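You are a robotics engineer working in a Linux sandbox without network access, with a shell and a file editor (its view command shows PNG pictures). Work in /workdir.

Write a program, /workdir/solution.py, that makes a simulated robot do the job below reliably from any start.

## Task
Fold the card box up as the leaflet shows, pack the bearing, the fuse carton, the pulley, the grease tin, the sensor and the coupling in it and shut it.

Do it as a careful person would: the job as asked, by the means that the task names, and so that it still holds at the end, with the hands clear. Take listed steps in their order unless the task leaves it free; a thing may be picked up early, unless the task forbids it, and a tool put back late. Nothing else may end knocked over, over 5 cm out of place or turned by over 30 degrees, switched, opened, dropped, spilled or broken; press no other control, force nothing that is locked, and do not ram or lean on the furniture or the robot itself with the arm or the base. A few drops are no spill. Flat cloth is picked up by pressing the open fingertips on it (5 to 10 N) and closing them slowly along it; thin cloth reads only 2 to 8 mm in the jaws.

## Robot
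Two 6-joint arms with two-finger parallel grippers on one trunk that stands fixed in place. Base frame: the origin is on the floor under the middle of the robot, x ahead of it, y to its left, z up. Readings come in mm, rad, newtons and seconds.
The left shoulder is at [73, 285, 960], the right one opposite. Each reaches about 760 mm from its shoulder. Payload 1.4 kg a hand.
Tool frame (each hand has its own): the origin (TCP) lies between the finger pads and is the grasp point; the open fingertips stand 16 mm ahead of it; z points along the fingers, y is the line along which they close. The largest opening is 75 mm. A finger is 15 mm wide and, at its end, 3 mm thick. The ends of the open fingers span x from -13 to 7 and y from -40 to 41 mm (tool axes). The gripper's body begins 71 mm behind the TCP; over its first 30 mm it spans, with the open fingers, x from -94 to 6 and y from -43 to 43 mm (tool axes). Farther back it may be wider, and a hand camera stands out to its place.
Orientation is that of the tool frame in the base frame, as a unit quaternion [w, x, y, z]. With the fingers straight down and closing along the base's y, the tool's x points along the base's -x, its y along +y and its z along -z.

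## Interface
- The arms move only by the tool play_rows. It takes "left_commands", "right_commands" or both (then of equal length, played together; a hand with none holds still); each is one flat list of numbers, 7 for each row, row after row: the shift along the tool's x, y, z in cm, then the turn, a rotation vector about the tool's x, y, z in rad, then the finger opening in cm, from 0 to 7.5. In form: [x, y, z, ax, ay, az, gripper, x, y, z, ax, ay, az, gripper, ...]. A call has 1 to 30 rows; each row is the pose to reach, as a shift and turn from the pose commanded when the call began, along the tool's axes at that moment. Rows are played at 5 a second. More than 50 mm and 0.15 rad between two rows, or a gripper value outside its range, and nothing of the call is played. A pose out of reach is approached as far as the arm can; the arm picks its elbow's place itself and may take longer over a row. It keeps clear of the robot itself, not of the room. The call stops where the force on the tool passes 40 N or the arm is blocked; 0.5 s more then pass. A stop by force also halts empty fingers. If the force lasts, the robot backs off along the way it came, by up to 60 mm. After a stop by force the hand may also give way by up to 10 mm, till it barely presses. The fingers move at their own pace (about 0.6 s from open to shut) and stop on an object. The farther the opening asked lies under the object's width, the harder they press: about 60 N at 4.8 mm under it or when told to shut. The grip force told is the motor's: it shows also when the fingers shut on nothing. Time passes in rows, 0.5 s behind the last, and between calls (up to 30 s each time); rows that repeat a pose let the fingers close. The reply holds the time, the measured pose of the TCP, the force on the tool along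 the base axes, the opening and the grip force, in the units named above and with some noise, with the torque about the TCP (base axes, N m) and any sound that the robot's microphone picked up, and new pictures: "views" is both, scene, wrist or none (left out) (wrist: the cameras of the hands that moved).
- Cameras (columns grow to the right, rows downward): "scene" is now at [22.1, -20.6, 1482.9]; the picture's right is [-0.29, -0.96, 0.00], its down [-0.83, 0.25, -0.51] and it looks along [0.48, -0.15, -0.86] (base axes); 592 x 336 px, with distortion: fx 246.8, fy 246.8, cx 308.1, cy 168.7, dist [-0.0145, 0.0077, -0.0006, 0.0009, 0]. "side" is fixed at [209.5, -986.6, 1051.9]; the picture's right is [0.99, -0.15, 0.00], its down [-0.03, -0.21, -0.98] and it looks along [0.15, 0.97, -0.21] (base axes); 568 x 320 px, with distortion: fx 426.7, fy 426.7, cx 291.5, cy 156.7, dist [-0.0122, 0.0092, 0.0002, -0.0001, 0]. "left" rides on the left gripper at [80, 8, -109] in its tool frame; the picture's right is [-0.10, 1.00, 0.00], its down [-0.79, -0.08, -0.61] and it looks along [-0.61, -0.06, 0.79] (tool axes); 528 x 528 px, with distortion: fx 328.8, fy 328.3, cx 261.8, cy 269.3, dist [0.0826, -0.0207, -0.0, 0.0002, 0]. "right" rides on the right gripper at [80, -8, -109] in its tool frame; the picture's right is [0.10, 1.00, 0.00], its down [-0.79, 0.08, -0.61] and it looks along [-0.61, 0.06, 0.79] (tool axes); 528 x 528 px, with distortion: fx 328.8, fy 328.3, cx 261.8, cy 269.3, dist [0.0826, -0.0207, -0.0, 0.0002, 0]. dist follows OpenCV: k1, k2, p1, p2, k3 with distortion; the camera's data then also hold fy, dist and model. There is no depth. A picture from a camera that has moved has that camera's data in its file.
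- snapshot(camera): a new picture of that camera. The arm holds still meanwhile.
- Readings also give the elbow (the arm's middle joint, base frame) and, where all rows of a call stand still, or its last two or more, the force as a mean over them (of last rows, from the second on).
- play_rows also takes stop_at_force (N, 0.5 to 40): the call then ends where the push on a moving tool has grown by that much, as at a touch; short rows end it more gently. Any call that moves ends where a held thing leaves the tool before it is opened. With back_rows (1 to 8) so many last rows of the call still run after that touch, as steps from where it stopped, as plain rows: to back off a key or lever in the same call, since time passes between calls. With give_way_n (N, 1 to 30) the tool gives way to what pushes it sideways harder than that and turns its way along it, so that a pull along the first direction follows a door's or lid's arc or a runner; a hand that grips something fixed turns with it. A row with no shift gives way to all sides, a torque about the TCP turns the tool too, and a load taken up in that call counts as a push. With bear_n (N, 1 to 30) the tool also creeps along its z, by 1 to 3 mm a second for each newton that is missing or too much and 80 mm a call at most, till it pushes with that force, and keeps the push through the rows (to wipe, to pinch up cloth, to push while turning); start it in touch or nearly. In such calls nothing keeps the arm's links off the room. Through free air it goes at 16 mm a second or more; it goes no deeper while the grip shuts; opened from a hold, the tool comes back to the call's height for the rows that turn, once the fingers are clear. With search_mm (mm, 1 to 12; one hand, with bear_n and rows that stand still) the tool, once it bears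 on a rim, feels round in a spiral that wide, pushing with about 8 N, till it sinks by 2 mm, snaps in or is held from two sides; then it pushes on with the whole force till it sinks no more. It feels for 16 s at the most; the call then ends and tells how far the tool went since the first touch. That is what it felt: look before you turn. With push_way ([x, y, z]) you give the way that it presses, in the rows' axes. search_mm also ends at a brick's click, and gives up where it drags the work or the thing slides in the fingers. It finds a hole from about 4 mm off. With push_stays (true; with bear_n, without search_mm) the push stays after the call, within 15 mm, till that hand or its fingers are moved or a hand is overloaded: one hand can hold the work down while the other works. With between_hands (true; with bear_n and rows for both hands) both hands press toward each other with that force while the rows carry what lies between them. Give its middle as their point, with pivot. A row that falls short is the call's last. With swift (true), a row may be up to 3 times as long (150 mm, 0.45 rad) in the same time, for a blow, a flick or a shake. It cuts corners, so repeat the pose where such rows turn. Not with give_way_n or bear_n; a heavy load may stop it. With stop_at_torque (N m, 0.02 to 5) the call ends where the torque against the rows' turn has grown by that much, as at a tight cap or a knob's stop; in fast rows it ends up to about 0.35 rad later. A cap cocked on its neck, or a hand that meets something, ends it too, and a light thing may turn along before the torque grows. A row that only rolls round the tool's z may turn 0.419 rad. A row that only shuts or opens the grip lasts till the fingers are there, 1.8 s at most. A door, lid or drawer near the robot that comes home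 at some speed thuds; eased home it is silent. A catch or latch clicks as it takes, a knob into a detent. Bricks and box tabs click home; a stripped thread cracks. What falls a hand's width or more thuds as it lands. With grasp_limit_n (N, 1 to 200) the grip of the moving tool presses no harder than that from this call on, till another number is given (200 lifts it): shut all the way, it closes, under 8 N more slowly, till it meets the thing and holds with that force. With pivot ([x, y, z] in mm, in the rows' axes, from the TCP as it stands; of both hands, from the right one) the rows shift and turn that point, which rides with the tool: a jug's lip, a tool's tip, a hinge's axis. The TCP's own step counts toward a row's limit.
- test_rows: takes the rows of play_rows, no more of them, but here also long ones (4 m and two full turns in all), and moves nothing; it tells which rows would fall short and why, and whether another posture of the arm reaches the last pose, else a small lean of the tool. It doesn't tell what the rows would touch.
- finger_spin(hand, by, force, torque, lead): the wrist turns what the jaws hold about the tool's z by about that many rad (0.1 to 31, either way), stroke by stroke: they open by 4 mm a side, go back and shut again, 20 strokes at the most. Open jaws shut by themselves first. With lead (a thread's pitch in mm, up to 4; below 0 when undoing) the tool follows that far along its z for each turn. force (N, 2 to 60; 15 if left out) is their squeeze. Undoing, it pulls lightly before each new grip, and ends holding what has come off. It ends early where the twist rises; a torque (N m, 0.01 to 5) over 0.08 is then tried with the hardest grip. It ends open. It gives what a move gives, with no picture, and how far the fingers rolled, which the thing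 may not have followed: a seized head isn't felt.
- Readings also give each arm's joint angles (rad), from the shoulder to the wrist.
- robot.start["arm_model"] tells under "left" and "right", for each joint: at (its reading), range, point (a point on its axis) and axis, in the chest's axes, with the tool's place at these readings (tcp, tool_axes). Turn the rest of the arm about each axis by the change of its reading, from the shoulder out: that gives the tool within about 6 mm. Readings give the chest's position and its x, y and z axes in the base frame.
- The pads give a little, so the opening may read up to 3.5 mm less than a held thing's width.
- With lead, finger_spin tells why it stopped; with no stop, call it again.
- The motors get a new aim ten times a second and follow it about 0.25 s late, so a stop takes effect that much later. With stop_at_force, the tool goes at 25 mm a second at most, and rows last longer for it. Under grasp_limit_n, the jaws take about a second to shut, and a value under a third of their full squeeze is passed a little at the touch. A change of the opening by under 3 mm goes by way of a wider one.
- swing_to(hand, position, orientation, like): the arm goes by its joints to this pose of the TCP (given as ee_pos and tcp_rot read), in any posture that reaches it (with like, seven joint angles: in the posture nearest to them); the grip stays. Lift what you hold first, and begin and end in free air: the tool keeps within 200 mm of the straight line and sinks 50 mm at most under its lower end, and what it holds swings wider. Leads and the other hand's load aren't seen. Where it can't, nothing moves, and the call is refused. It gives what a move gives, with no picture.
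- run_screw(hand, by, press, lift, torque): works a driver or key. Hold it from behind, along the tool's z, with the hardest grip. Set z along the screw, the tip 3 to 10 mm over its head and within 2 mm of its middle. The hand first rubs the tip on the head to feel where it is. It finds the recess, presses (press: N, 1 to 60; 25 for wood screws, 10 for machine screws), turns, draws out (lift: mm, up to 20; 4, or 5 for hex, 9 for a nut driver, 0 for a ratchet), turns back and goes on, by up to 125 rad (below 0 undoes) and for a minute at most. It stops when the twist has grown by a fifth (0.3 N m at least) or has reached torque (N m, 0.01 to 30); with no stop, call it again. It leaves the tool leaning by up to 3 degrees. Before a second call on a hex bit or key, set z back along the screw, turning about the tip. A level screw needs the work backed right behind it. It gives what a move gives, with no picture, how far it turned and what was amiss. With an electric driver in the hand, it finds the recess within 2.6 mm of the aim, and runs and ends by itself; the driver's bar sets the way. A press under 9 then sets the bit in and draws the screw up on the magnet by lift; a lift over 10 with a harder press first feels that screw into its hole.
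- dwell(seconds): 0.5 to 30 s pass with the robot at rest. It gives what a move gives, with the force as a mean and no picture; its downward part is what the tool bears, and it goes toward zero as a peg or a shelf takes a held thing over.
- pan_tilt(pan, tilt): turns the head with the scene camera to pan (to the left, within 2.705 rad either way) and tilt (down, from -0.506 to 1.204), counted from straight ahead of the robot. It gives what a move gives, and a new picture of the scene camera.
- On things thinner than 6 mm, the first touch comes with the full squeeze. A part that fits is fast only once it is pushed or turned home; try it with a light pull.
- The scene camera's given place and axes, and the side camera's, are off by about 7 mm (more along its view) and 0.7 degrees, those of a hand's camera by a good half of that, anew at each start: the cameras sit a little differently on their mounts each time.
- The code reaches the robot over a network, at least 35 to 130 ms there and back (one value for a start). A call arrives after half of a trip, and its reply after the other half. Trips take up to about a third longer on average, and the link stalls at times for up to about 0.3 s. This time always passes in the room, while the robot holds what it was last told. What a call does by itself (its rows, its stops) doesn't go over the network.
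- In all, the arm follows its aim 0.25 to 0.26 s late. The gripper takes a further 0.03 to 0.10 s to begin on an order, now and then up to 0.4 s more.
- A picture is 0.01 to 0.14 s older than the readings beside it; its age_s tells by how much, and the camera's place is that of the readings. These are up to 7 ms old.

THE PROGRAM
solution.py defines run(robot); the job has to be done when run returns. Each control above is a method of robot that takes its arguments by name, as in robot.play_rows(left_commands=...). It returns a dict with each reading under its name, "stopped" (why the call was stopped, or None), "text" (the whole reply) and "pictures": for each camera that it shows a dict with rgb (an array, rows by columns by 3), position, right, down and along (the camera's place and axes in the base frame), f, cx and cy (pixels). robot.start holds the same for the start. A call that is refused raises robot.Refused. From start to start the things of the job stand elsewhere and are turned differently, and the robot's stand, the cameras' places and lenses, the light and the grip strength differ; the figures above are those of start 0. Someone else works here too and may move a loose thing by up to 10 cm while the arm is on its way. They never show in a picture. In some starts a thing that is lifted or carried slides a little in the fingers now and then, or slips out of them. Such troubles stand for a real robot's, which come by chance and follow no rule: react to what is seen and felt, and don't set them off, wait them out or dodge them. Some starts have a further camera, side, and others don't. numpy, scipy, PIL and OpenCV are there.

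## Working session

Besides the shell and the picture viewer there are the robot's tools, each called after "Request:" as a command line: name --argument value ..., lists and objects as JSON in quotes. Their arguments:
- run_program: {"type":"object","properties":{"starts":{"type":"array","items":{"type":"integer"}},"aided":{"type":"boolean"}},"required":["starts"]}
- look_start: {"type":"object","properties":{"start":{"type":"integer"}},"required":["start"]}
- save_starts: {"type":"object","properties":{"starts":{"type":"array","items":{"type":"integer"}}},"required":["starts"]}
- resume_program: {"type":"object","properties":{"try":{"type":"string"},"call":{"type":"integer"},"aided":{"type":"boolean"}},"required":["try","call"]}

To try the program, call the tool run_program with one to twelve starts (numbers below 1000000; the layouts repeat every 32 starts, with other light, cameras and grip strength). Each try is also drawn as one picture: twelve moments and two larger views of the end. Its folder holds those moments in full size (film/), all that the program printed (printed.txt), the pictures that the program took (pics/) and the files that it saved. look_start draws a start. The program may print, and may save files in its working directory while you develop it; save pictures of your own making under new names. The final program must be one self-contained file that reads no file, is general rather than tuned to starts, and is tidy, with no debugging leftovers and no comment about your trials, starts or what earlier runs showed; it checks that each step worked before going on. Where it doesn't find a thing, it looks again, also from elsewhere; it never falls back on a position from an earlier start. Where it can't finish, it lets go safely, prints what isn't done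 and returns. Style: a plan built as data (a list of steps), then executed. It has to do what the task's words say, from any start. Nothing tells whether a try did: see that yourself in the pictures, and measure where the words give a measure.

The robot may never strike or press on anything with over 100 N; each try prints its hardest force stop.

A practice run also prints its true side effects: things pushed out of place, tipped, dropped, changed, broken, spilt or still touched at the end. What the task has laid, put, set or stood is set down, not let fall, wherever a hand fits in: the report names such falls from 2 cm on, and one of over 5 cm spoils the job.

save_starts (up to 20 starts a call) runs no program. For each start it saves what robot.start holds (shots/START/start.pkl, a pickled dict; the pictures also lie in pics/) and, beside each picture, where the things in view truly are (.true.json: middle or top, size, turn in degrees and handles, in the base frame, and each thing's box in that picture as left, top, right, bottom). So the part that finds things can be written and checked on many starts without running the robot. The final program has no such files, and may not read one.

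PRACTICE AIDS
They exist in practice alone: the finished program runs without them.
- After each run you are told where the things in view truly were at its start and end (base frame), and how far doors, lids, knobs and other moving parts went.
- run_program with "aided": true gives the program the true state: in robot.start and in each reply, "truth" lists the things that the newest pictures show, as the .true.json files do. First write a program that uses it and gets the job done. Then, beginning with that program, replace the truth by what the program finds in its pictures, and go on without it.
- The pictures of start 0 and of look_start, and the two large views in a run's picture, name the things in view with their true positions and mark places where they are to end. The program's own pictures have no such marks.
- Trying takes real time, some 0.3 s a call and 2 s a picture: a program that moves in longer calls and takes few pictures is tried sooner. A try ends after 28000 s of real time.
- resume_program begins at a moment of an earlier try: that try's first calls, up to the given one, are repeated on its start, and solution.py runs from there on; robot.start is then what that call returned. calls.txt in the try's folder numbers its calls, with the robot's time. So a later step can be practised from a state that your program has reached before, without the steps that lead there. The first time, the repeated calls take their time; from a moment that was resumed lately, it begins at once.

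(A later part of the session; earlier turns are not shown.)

```bash
cd /workdir; cat src/a_math.py src/b_box.py src/c_shape.py
```

```text
import re
from collections import namedtuple
from functools import partial
from itertools import product

import numpy as np
import cv2
from scipy.ndimage import gaussian_filter, gaussian_filter1d, map_coordinates
from scipy.spatial.distance import cdist
from scipy.spatial.transform import Rotation

HANDS = ('left', 'right')
OTHER = {'left': 'right', 'right': 'left'}
EX, EY, EZ = np.eye(3)
TIP = np.array([1.0, 0.0, 16.0])    # middle of the shut fingertips, tool frame (mm)
DOWN = np.diag([-1.0, 1.0, -1.0])   # fingers down, camera toward the robot


class Trouble(Exception):
    """A step did not work and could not be put right."""


def vec(*v):
    """A vector, or an array of vectors where the parts are arrays."""
    return np.stack(np.broadcast_arrays(*v), -1).astype(float)


def col(a):
    return np.asarray(a, float)[..., None]


def unit(v):
    return v / np.linalg.norm(v, axis=-1, keepdims=True)


def dot(a, b):
    return (a * b).sum(-1)


def apply(R, v):
    return (R @ col(v))[..., 0]


def inv(R):
    return np.swapaxes(R, -1, -2)


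def turn(w):
    """Rotation matrix of a rotation vector."""
    return cv2.Rodrigues(np.asarray(w, float))[0]


def rotvec(R):
    return Rotation.from_matrix(R).as_rotvec()


def about(axis, angle):
    """Rotation matrices about one axis (rad)."""
    x, y, z = axis
    K, a = np.array([[0, -z, y], [z, 0, -x], [-y, x, 0]]), col(col(angle))
    return np.eye(3) + np.sin(a) * K + (1 - np.cos(a)) * (K @ K)


def rx(deg):
    return about(EX, np.radians(deg))


def ry(deg):
    return about(EY, np.radians(deg))


def rz(deg):
    return about(EZ, np.radians(deg))


def sin(deg):
    return np.sin(np.radians(deg))


def cos(deg):
    return np.cos(np.radians(deg))


def wrap(a):
    return (a + np.pi) % (2 * np.pi) - np.pi


def grid(*choices):
    """Every combination of the choices, as one flat array for each."""
    return [a.ravel() for a in np.meshgrid(*[np.array(c, float) for c in choices], indexing='ij')]


def aim(z, x):
    """Tool axes with the fingers along z and the camera side toward x."""
    z, x = np.broadcast_arrays(unit(z), x)
    x = unit(x - z * col(dot(x, z)))
    return np.stack([x, np.cross(z, x), z], -1)


class Kinematics:
    """Closed-form kinematics of one arm, with the link lengths taken from its arm model."""
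    JOINTS = [0, 1, 3, 4, 5, 6]

    def __init__(self, start, hand):
        model = start['arm_model'][hand]
        self.side = 1.0 if hand == 'left' else -1.0
        self.limits = np.array(model['range'], float)[self.JOINTS]
        points = np.array(model['point'], float)[self.JOINTS] + start['chest position']
        axes = np.array(model['axis'], float)[self.JOINTS]
        tcp = np.array(model['tcp'], float) + start['chest position']
        R1, R2, R3, R4, _, R = self._frames(np.array(model['at'], float)[self.JOINTS])
        wrist = points[4] + axes[4] * dot(points[5] - points[4], axes[4])
        self.foot = vec(points[0, 0], points[0, 1], points[1, 2])
        self.links = [Q.T @ d * vec(1, 0, 1) for Q, d in (
            (R1, points[1] - self.foot), (R2, points[2] - points[1]), (R3, points[3] - points[2]),
            (R4, wrist - points[3]), (R, tcp - wrist))]

    def _frames(self, q):
        q1, q2, q3, q4, q5, q6 = np.moveaxis(q, -1, 0)
        R1 = about(EZ, -self.side * q1)
        R2, R3, R4 = R1 @ about(EY, [q2, q2 + q3 - np.pi / 2, q2 + q3 + q4 - np.pi])
        R5 = R4 @ about(EX, self.side * (q5 - np.pi / 2))
        return R1, R2, R3, R4, R5, R5 @ about(EZ, self.side * q6) @ DOWN

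    def chain(self, q):
        """TCP, tool axes, and a point and the direction of each joint axis."""
        R1, R2, R3, R4, R5, R = self._frames(q)
        steps = [Q @ link for Q, link in zip((R1, R2, R3, R4, R), self.links)]
        shoulder, elbow, knuckle, wrist, tcp = self.foot + np.cumsum(steps, 0)
        points = [self.foot + 0 * tcp, shoulder, elbow, knuckle, wrist, wrist]
        axes = [-self.side * R1[..., 2], R1[..., 1], R1[..., 1], R1[..., 1], self.side * R4[..., 0], self.side * R5[..., 2]]
        return tcp, R, np.stack(points, -2), np.stack(axes, -2)

    def forward(self, q):
        return self.chain(q)[:2]

    def levers(self, q, point=TIP):
        """How a point of the tool moves with each joint (one row for each)."""
        tcp, R, points, axes = self.chain(q)
        return np.cross(axes, (tcp + R @ point)[..., None, :] - points)

    def margin(self, q):
        return np.minimum(q - self.limits[:, 0], self.limits[:, 1] - q).min(-1)

    def inverse(self, p, R):
        """Joint angles for a TCP pose, and how far inside their ranges they are (below 0: out of reach)."""
        offset, upper, fore, neck, tool = self.links
        x, y, z = np.moveaxis(p - R @ tool - self.foot, -1, 0)
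        heading = np.arctan2(y, x)
        M = about(EZ, -heading) @ R @ DOWN
        pitch = np.arctan2(M[..., 0, 2], M[..., 2, 2])
        lean = -np.arcsin(np.clip(M[..., 1, 2], -1, 1))
        roll = np.arctan2(M[..., 1, 0], M[..., 1, 1])
        d = vec(np.hypot(x, y), 0, z) - offset - about(EY, pitch) @ neck
        a, b, c = np.linalg.norm(upper), np.linalg.norm(fore), np.linalg.norm(d, axis=-1)
        spare = (a + b - c - 4) / 100
        c = np.clip(c, abs(a - b) + 1, a + b - 1e-3)
        slope = lambda v: np.arctan2(v[..., 0], v[..., 2])
        q2 = slope(d) - np.arccos((a * a + c * c - b * b) / (2 * a * c)) - slope(upper)
        q3 = wrap(slope(unit(d) * col(c) - about(EY, q2) @ upper) - slope(fore) - q2) + np.pi / 2
        q = vec(-self.side * heading, q2, q3, wrap(pitch + np.pi - q2 - q3), self.side * lean + np.pi / 2, self.side * roll)
        return q, np.minimum(spare, self.margin(q))


# ---------------------------------------------------------------------------------------------
# The card box. Box frame: origin on the table under the middle of the base, x to the box's
# right, y toward its lid, z up. Outlines are those of the flat blank (mm, anticlockwise).
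# ---------------------------------------------------------------------------------------------
CARD = 3.0
TABLE = 740.0


def mirrored(outline):
    return [(-x, y) for x, y in outline[::-1]]


def symmetric(half):
    return half + mirrored(half)


SIDE = [(91.5, -73), (140.7, -73), (140.7, 73), (91.5, 73)]
FRONT_EAR = [(95, -73), (95, -133), (129, -133), (138.5, -112), (138.5, -73)]
BACK_EAR = [(95.5, 73), (138.5, 73), (138.5, 112), (130, 131), (95.5, 131)]
WING = [(88, 132), (95, 133.5), (105, 139), (118, 158), (128, 178), (128, 247), (88, 264.4)]
# name: (parent, point on the crease, axis that the fold turns about, outline)
PANELS = {
    'base': (None, None, None, symmetric([(91.5, -76.5), (91.5, 76.5)])),
    'side_r': ('base', (91.5, 0), -EY, SIDE),
    'side_l': ('base', (-91.5, 0), EY, mirrored(SIDE)),
    'ear_fr': ('side_r', (0, -73), -EX, FRONT_EAR),
    'ear_fl': ('side_l', (0, -73), -EX, mirrored(FRONT_EAR)),
    'ear_br': ('side_r', (0, 73), EX, BACK_EAR),
    'ear_bl': ('side_l', (0, 73), EX, mirrored(BACK_EAR)),
    'front': ('base', (0, -76.5), -EX, symmetric([(93, -125.7), (93, -76.5)])),
    'top': ('front', (0, -125.7), -EX, symmetric([(89.5, -132.5), (89.5, -125.7)])),
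    'inner': ('top', (0, -132.5), -EX, symmetric([(86.5, -177.7), (89.3, -132.5)])),
    'back': ('base', (0, 76.5), EX, symmetric([(92, 76.5), (92, 125.7)])),
    'lid': ('back', (0, 125.7), EX, symmetric([(88, 125.7), (88, 270)])),
    'wing_r': ('lid', (88, 0), -EY, WING),
    'wing_l': ('lid', (-88, 0), EY, mirrored(WING)),
    'tuck': ('lid', (0, 270), EX, symmetric([(82.5, 270), (71, 312)])),
}
NAMES = list(PANELS)
FOLDS = NAMES[1:]
TABS = [(35, -181), (65, -181)]
SLOT = [(33, -67.3), (69, -67.3), (69, -72.3), (33, -72.3)]


def panel_poses(angles):
    """(R, t) of every panel in the box frame, for fold angles in degrees (0 where not given)."""
    poses = {'base': (np.eye(3), np.zeros(3))}
    for name in FOLDS:
        parent, point, axis, _ = PANELS[name]
        R, t = poses[parent]
        Q, c = turn(axis * np.radians(angles.get(name, 0.0))), vec(*point, CARD / 2)
        poses[name] = (R @ Q, t + R @ (c - Q @ c))
    return poses


def on_panel(name, angles, x, y, z=CARD / 2):
    """Where the point (x, y, z) of the flat blank lies once it is folded."""
    R, t = panel_poses(angles)[name]
    return R @ vec(x, y, z) + t


def carried_by(fold):
    """The panels that move when this crease is folded."""
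    names = [fold]
    for name in FOLDS:
        if PANELS[name][0] in names:
            names.append(name)
    return names


BOUNDS = np.array([[[*np.min(o, 0), 0], [*np.max(o, 0), CARD]] for *_, o in PANELS.values()])


def block_gaps(centres, low, high):
    """Distance of points from a block; below 0 inside it."""
    d = np.maximum(low - centres, centres - high)
    return np.sqrt(np.square(np.maximum(d, 0)).sum(-1)) + np.minimum(d.max(-1), 0)


def card_gap(balls, angles, touching=(), fingers=0):
    """Least distance of spheres (box frame) from the card; the first few may touch the panels named."""
    least = np.full(balls.shape[:-2], np.inf)
    for bounds, (name, (R, t)) in zip(BOUNDS, panel_poses(angles).items()):
        part = balls[..., fingers if name in touching else 0:, :]
        least = np.minimum(least, (block_gaps((part[..., :3] - t) @ R, *bounds) - part[..., 3]).min(-1))
    return least


class Crease:
    """One crease in the box frame, as the folds before it have placed it."""

    def __init__(self, fold, angles):
        parent, point, axis, outline = PANELS[fold]
        R, t = panel_poses(angles)[parent]
        self.origin, self.axis, self.up = R @ vec(*point, CARD / 2) + t, R @ axis, R[:, 2]
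        self.out = np.cross(self.up, self.axis)
        self.along = R @ np.abs(axis)

    def way(self, angle):
        """The direction in which the panel stands from its crease at that angle."""
        return self.out * col(cos(angle)) + self.up * col(sin(angle))

    def at(self, angle, radius, place):
        return self.origin + col(radius) * self.way(angle) + col(place) * self.along

    def angle(self, p):
        return np.degrees(np.arctan2((p - self.origin) @ self.up, (p - self.origin) @ self.out))


# ---------------------------------------------------------------------------------------------
# The robot's shape, as spheres (x, y, z, radius)
# ---------------------------------------------------------------------------------------------
def _finger():
    """One finger, a flat fin; y counts outward from its pad."""
    balls = []
    for height, reach, thick in ((1.5, 3, 3), (7, 10, 4), (14, 17, 5), (22, 26, 6.5), (31, 36, 8.5),
                                 (42, 48, 12), (54, 70, 16), (67, 86, 22)):
        for x in np.linspace(6.5 - thick / 2, -reach, 2 + int(reach / max(thick, 9))):
            balls.append((x, thick / 2, TIP[2] - height, thick / 2))
    return np.array(balls)


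FINGER = _finger()
PALM = np.array([(x, y, -81, 15) for x in (-82, -57, -32, -7) for y in (-31, -10, 10, 31)]
                + [(-44, 0, z, 31) for z in (-100, -125, -150, -175)] + [(-84, 0, -95, 18)]
                + [(x, 0, -109, 9) for x in (0, 20, 40, 60)] + [(84, 0, -113, 22)], float)
PLATE = (vec(-100, -460, 838), vec(172, 460, 895))   # the slab that the arms stand on


def placed(balls, p, R):
    """Spheres moved by one pose, or by each of many."""
    centres = balls[..., :3] @ inv(R) + p[..., None, :]
    return np.concatenate([centres, np.broadcast_to(balls[..., 3:], (*centres.shape[:-1], 1))], -1)


def fingers(width):
    finger = FINGER + [0, width / 2, 0, 0]
    return np.vstack([finger, finger * [1, -1, 1, 1]])


def body(kin, q, width):
    """Spheres of a whole arm: the fingers first, then the rest of the hand, the wrist and the links."""
    p, R, points, axes = kin.chain(q)
    _, shoulder, elbow, knuckle, wrist, _ = np.moveaxis(points, -2, 0)
    out = kin.side * axes[..., 4, :]
    arm = [(wrist, 38), (wrist + 42 * out, 37), (wrist + 78 * out, 37), (knuckle, 46), (elbow, 62)]
    arm += [(knuckle + (elbow - knuckle) * t, 44) for t in (.15, .3, .45, .6, .8)]
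    arm += [(elbow + (shoulder - elbow) * t, 46) for t in (.25, .5, .75, 1)]
    arm = np.stack([vec(*np.moveaxis(centre, -1, 0), radius) for centre, radius in arm], -2)
    return np.concatenate([placed(np.vstack([fingers(width), PALM]), p, R), arm], -2)


def thinned(balls):
    """One flat list of spheres, without those that nearly repeat another."""
    balls = balls.reshape(-1, 4)
    cells = np.round(balls / vec(*[np.maximum(balls[:, 3] / 3, 6)] * 3, 3))
    return balls[np.unique(cells, axis=0, return_index=True)[1]]


def gap(balls, others):
    """Least distance of a set of spheres, or of each of many sets, from a list of others."""
    flat = balls.reshape(-1, 4)
    return ((cdist(flat[:, :3], others[:, :3]) - others[:, 3]).min(1) - flat[:, 3]).reshape(balls.shape[:-1]).min(-1)
```

```bash
cd /workdir; cat src/d_move.py src/e_cell.py
```

```text
# ---------------------------------------------------------------------------------------------
# Moving the arms
# ---------------------------------------------------------------------------------------------
FRICTION = vec(.004, .013, .008, .009, .009, .009)   # how far each joint trails its command (rad)
STIFFNESS = vec(80, 80, 80, 10, 10, 10) * 1000       # N mm / rad
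LAG = 138.                                           # mm between command and tool at which the arm counts as blocked
Way = namedtuple('Way', 'p R grip force folds pace', defaults=(np.zeros(3), {}, 25.))
Way.__doc__ = """A waypoint in the box frame: fingertips, tool axes, opening, force to exert, folds by then, mm a row."""


def pick(way, i):
    """Some of the candidates that a waypoint holds side by side."""
    one = lambda a, rank: a[i] if a.ndim > rank else a
    return way._replace(p=one(way.p, 1), R=one(way.R, 2), force=one(way.force, 1))


class Arm:
    """What one arm was told and where it got to. Poses are those of the fingertips, as they truly lie."""

    def __init__(self, hand, world, reading):
        self.hand, self.world, self.kin = hand, world, world.kin[hand]
        self.read(reading)
        self.told = self.q.copy()       # the commanded joint angles
        self.goal = self.q.copy()       # the joint angles that the command is meant to bring about
        self.lead = np.zeros(6)         # the part of the command that overcomes friction
        self.push = np.zeros(6)         # the part that overcomes a load
        self.grip = self.width

    def read(self, reading):
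        get = lambda name: reading[f'{self.hand}_{name}']
        q = np.array(get('joint angles'), float)[self.kin.JOINTS]
        J = self.kin.levers(q, np.zeros(3))
        self.q = q + J @ np.linalg.solve(J.T @ J + 1e4 * np.eye(3), get('ee_pos') - self.kin.forward(q)[0])
        self.width, self.force = float(get('grip_width')), np.array(get('wrist_force'), float)

    @property
    def slack(self):
        return np.tanh((self.told - self.q) / .004)

    def true(self, q, slack=0.0):
        p, R = self.kin.forward(q + self.world.x[OFFSET[self.hand]] - PLAY * slack)
        return p + R @ TIP, R

    @property
    def pose(self):
        return self.true(self.q, self.slack)

    @property
    def aimed(self):
        return self.true(self.goal, self.lead / FRICTION)

    def joints(self, p, R):
        """Motor angles that put the fingertips at a pose, and their margin to the joints' ends."""
        q, margin = self.kin.inverse(p - R @ TIP, R)
        motor = q - self.world.x[OFFSET[self.hand]]
        return motor, np.minimum(margin + .05, self.kin.margin(motor))

    def bend(self, q, force):
        """How far the joints give when the fingertips exert a force."""
        return apply(self.kin.levers(q), force) / STIFFNESS

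    def lag(self, q, push):
        """How far the command lies from the tool under a push."""
        return np.linalg.norm(self.kin.forward(q + push)[0] - self.kin.forward(q)[0], axis=-1) + 1e-6

    def body(self, q=None, grip=None):
        return body(self.kin, (self.goal if q is None else q) + self.world.x[OFFSET[self.hand]], self.grip if grip is None else grip)

    def command(self, goal, push):
        """The joint command for the next goal, each joint led by its friction."""
        self.lead = np.clip(self.lead + 12 * (goal + PLAY * self.lead / FRICTION - self.goal), -FRICTION, FRICTION)
        self.goal, self.push = goal + PLAY * self.lead / FRICTION, push
        return np.clip(self.goal + self.lead + push, self.kin.limits[:, 0] + .01, self.kin.limits[:, 1] - .01)

    def rows_needed(self, a, b, shift, angle):
        (p0, R0), (p1, R1) = self.kin.forward(a), self.kin.forward(b)
        return int(max(1, np.ceil(np.linalg.norm(p1 - p0) / shift), np.ceil(np.linalg.norm(rotvec(R0.T @ R1)) / angle)))

    def rows(self, commands):
        """Rows for play_rows from joint commands, each with the opening as its seventh number."""
        p0, R0 = self.kin.forward(self.told)
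        out = []
        for command in commands:
            p, R = self.kin.forward(command[:6])
            out += [*(R0.T @ (p - p0) / 10), *rotvec(R0.T @ R), np.clip(command[6] / 10, 0, 7.5)]
        self.told, self.grip = commands[-1][:6], commands[-1][6]
        return [float(v) for v in out]

    def relax(self):
        """Take the measured pose for the commanded one."""
        self.told, self.goal, self.lead, self.push = self.q.copy(), self.q.copy(), np.zeros(6), np.zeros(6)


class Cell:
    """The robot at its table: calls, motions, and what is clear of what."""

    def __init__(self, robot):
        self.robot, self.reply = robot, robot.start
        self.world = World({hand: Kinematics(robot.start, hand) for hand in HANDS})
        self.arms = {hand: Arm(hand, self.world, robot.start) for hand in HANDS}
        self.obstacles = np.array([[0, 0, -1e4, 1.]])   # spheres over the tray and the leaflet
        self.heard = ''

    def call(self, name, **arguments):
        self.reply = getattr(self.robot, name)(**arguments)
        if 'time_s' in self.reply:
            for arm in self.arms.values():
                arm.read(self.reply)
        self.heard += ' '.join(line for line in self.reply['text'].splitlines() if line.startswith('heard'))
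        return self.reply

    def wait(self, seconds):
        for left in np.arange(seconds, 0, -30):
            self.call('dwell', seconds=float(np.clip(left, .5, 30)))

    def to_base(self, p, R):
        Rb, tb = self.world.box()
        return p @ Rb.T + tb, Rb @ R

    def to_box(self, p, R):
        Rb, tb = self.world.box()
        return (p - tb) @ Rb, Rb.T @ R

    def at(self, hand):
        return self.to_box(*self.arms[hand].pose)

    def here(self, hand):
        """The waypoint that a hand was last sent to."""
        return Way(*self.to_box(*self.arms[hand].aimed), self.arms[hand].grip)

    def play(self, tracks, swift=False, **options):
        """Play, for each hand, a list of (joint goal, joint push, opening); all lists equally long."""
        arms = [self.arms[hand] for hand in tracks]
        todo = [np.array([np.r_[arm.command(goal, push), grip] for arm, (goal, push, grip) in zip(arms, row)]) for row in zip(*tracks.values())]
        limits = (125, .39) if swift else (42, .13)
        if swift:
            options['swift'] = True
        for _ in range(40):
            rows = [np.array([np.r_[arm.told, arm.grip] for arm in arms])]
            for row in todo:
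                n = max(arm.rows_needed(a[:6], b[:6], *limits) for arm, a, b in zip(arms, rows[-1], row))
                rows += list(np.linspace(rows[-1], row, n + 1)[1:])
            now, todo = np.array(rows[1:31]), rows[31:]
            reply = self.call('play_rows', **options, **{f'{arm.hand}_commands': arm.rows(now[:, i]) for i, arm in enumerate(arms)})
            if reply['stopped'] and 'held thing left' in reply['stopped']:
                todo = rows[int(re.search(r'row (\d+)', reply['text'])[1]):]
                self.stopped(arms)
                for arm in arms:
                    arm.told = arm.q.copy()
            elif reply['stopped'] or 'out of reach' in reply['text']:
                for arm in arms:
                    arm.relax()
                raise Trouble(reply['stopped'] or 'a pose was out of reach')
            if not todo:
                break

    def move(self, ways, **options):
        """Lead the fingertips in straight lines through waypoints, given for each hand."""
        tracks = {hand: [] for hand in ways}
        last = {hand: (*self.arms[hand].aimed, self.arms[hand].push, self.arms[hand].grip) for hand in ways}
        for row in zip(*ways.values()):
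            new, n = {}, 1
            for hand, way in zip(ways, row):
                arm, (p0, R0, push0, grip0) = self.arms[hand], last[hand]
                p, R = self.to_base(way.p, way.R)
                push = arm.bend(arm.joints(p, R)[0], self.world.box()[0] @ way.force)
                new[hand] = p, R, push, way.grip
                n = max(n, np.linalg.norm(p - p0) / way.pace, np.linalg.norm(rotvec(R0.T @ R)) / .11,
                        np.abs(push - push0).max() / .07, abs(way.grip - grip0) / 25)
            for t, hand in product(np.linspace(0, 1, int(np.ceil(n)) + 1)[1:], ways):
                (p0, R0, push0, grip0), (p, R, push, grip) = last[hand], new[hand]
                q, margin = self.arms[hand].joints(p0 + t * (p - p0), R0 @ turn(t * rotvec(R0.T @ R)))
                if margin < 0:
                    raise Trouble(f'the {hand} hand cannot reach')
                tracks[hand].append((q, push0 + t * (push - push0), grip0 + t * (grip - grip0)))
            last = new
        self.play(tracks, **options)

    def room(self, balls):
        """Clearance of an arm's spheres from the table, the robot's slab, the tray and the leaflet."""
        upper, moving = balls[..., 2 * len(FINGER):-4, :], balls[..., :-4, :]
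        return np.min([(upper[..., 2] - upper[..., 3]).min(-1) - TABLE, gap(balls, self.obstacles),
                       (block_gaps(moving[..., :3], *PLATE) - moving[..., 3]).min(-1)], 0)

    def card_room(self, balls, folds={}, touching=()):
        """Clearance of an arm's spheres from the card; the fingers may touch the panels named."""
        Rb, tb = self.world.box()
        return card_gap(placed(balls[..., :-4, :], -tb @ Rb, Rb.T), {**self.world.angles(), **folds}, touching, 2 * len(FINGER))

    def solve(self, hand, ways):
        """Joint goals and pushes for each waypoint of many candidates, and the strain on the arm (inf: no go)."""
        arm, Rb = self.arms[hand], self.world.box()[0]
        p, R, force = (np.array([part + 0 * like for part in parts]) for parts, like in zip(
            zip(*[(way.p, way.R, way.force) for way in ways]), (ways[0].R[..., 0], ways[0].R, ways[0].R[..., 0])))
        q, margin = arm.joints(*self.to_base(p, R))
        push = arm.bend(q, force @ Rb.T)
        margin = np.minimum(margin, arm.kin.inverse(*arm.kin.forward(q + push))[1] + .04).min(0)
        lag = arm.lag(q, push).max(0)
        return q, push, np.where((margin > .06) & (lag < LAG), np.maximum(.06 / np.abs(margin), lag / 90), np.inf)

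    def clear(self, hand, ways, q, touching, margin=3.):
        """Which of many candidates keep clear of the room and the card at every waypoint."""
        alive = np.arange(q.shape[1])
        for i in np.argsort(np.arange(len(ways)) % 4, kind='stable'):
            balls = self.arms[hand].body(q[i, alive], ways[i].grip)
            alive = alive[(self.room(balls) > 8) & (ways[i].folds is None or self.card_room(balls, ways[i].folds, touching) > margin)]
            if not len(alive):
                break
        return np.isin(np.arange(q.shape[1]), alive)

    def route(self, hand, target, grip, load):
        """Joint angles that lead an arm through free air to the target ones."""
        arm, other = self.arms[hand], self.arms[OTHER[hand]].body()

        def clearance(q):
            balls = arm.body(q, max(grip, arm.width))
            if load is not None:
                balls = np.concatenate([placed(load, arm.true(q)[0] - 8 * EZ, np.eye(3)), balls], -2)
            low = (balls[..., :-4, 2] - balls[..., :-4, 3]).min(-1) - TABLE
            return np.min([self.room(balls), self.card_room(balls), gap(balls, other) - 5, low], 0)

        def lifted(q, height, back):
            p, R = arm.true(q)
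            p = vec(*p[:2], max(p[2], TABLE + height)) + back * unit((arm.kin.foot - p) * [1, 1, 0] + 300 * arm.kin.side * EY)
            for tilt in range(0, 60, 10):
                q, margin = arm.joints(p, turn(np.radians(tilt) * unit(np.cross(p - arm.kin.foot, EZ))) @ R)
                if margin > .05:
                    break
            return np.clip(q, arm.kin.limits[:, 0] + .05, arm.kin.limits[:, 1] - .05)

        ends = min(clearance(arm.goal), 14) - 2, min(clearance(target), 14) - 2
        detours = [[]] + [[lifted(q, height, back) for q in (arm.goal, target)][part]
                          for back in (0, 80) for height in (90, 160, 260) for part in (slice(1, 2), slice(0, 1), slice(0, 2))]
        detours += [[lifted(arm.goal, height, 0), self.parked(hand), lifted(target, height, 0)] for height in (120, 260)]
        for detour in detours:
            stops, track = [arm.goal, *detour, target], []
            for a, b in zip(stops, stops[1:]):
                track += list(np.linspace(a, b, max(arm.rows_needed(a, b, 18, .1), int(np.abs(b - a).max() / .1)) + 1)[1:])
            ramp = 2 * np.arange(len(track))
            if (clearance(np.array(track)) > np.minimum(12, np.minimum(ends[0] + ramp, ends[1] + ramp[::-1]))).all():
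                return track
        raise Trouble(f'no free way for the {hand} hand')

    def travel(self, hand, target, grip, load=None):
        """Go through free air, quickly but with a soft start and stop."""
        arm = self.arms[hand]
        track = np.array([arm.goal, *self.route(hand, target, grip, load)])
        t = np.linspace(0, 1, int(np.ceil(len(track) / (2.4 if load is None else 1.4))) + 2)[1:]
        places = (t - .12 * np.sin(2 * np.pi * t)) * (len(track) - 1)
        goals = np.array([np.interp(places, np.arange(len(track)), joint) for joint in track.T]).T
        self.play({hand: [(q, np.zeros(6), grip) for q in goals]}, swift=True)

    def joints(self, hand, way):
        return self.arms[hand].joints(*self.to_base(way.p, way.R))[0]

    def reach(self, hand, way):
        self.travel(hand, self.joints(hand, way), way.grip)

    def parked(self, hand):
        side = self.arms[hand].kin.side
        return self.arms[hand].joints(vec(250, 440 * side, 990), rz(35 * side) @ DOWN)[0]

    def park(self, *hands):
        for hand in hands:
            if np.abs(self.arms[hand].goal - self.parked(hand)).max() > .05:
                self.travel(hand, self.parked(hand), self.arms[hand].grip)
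```

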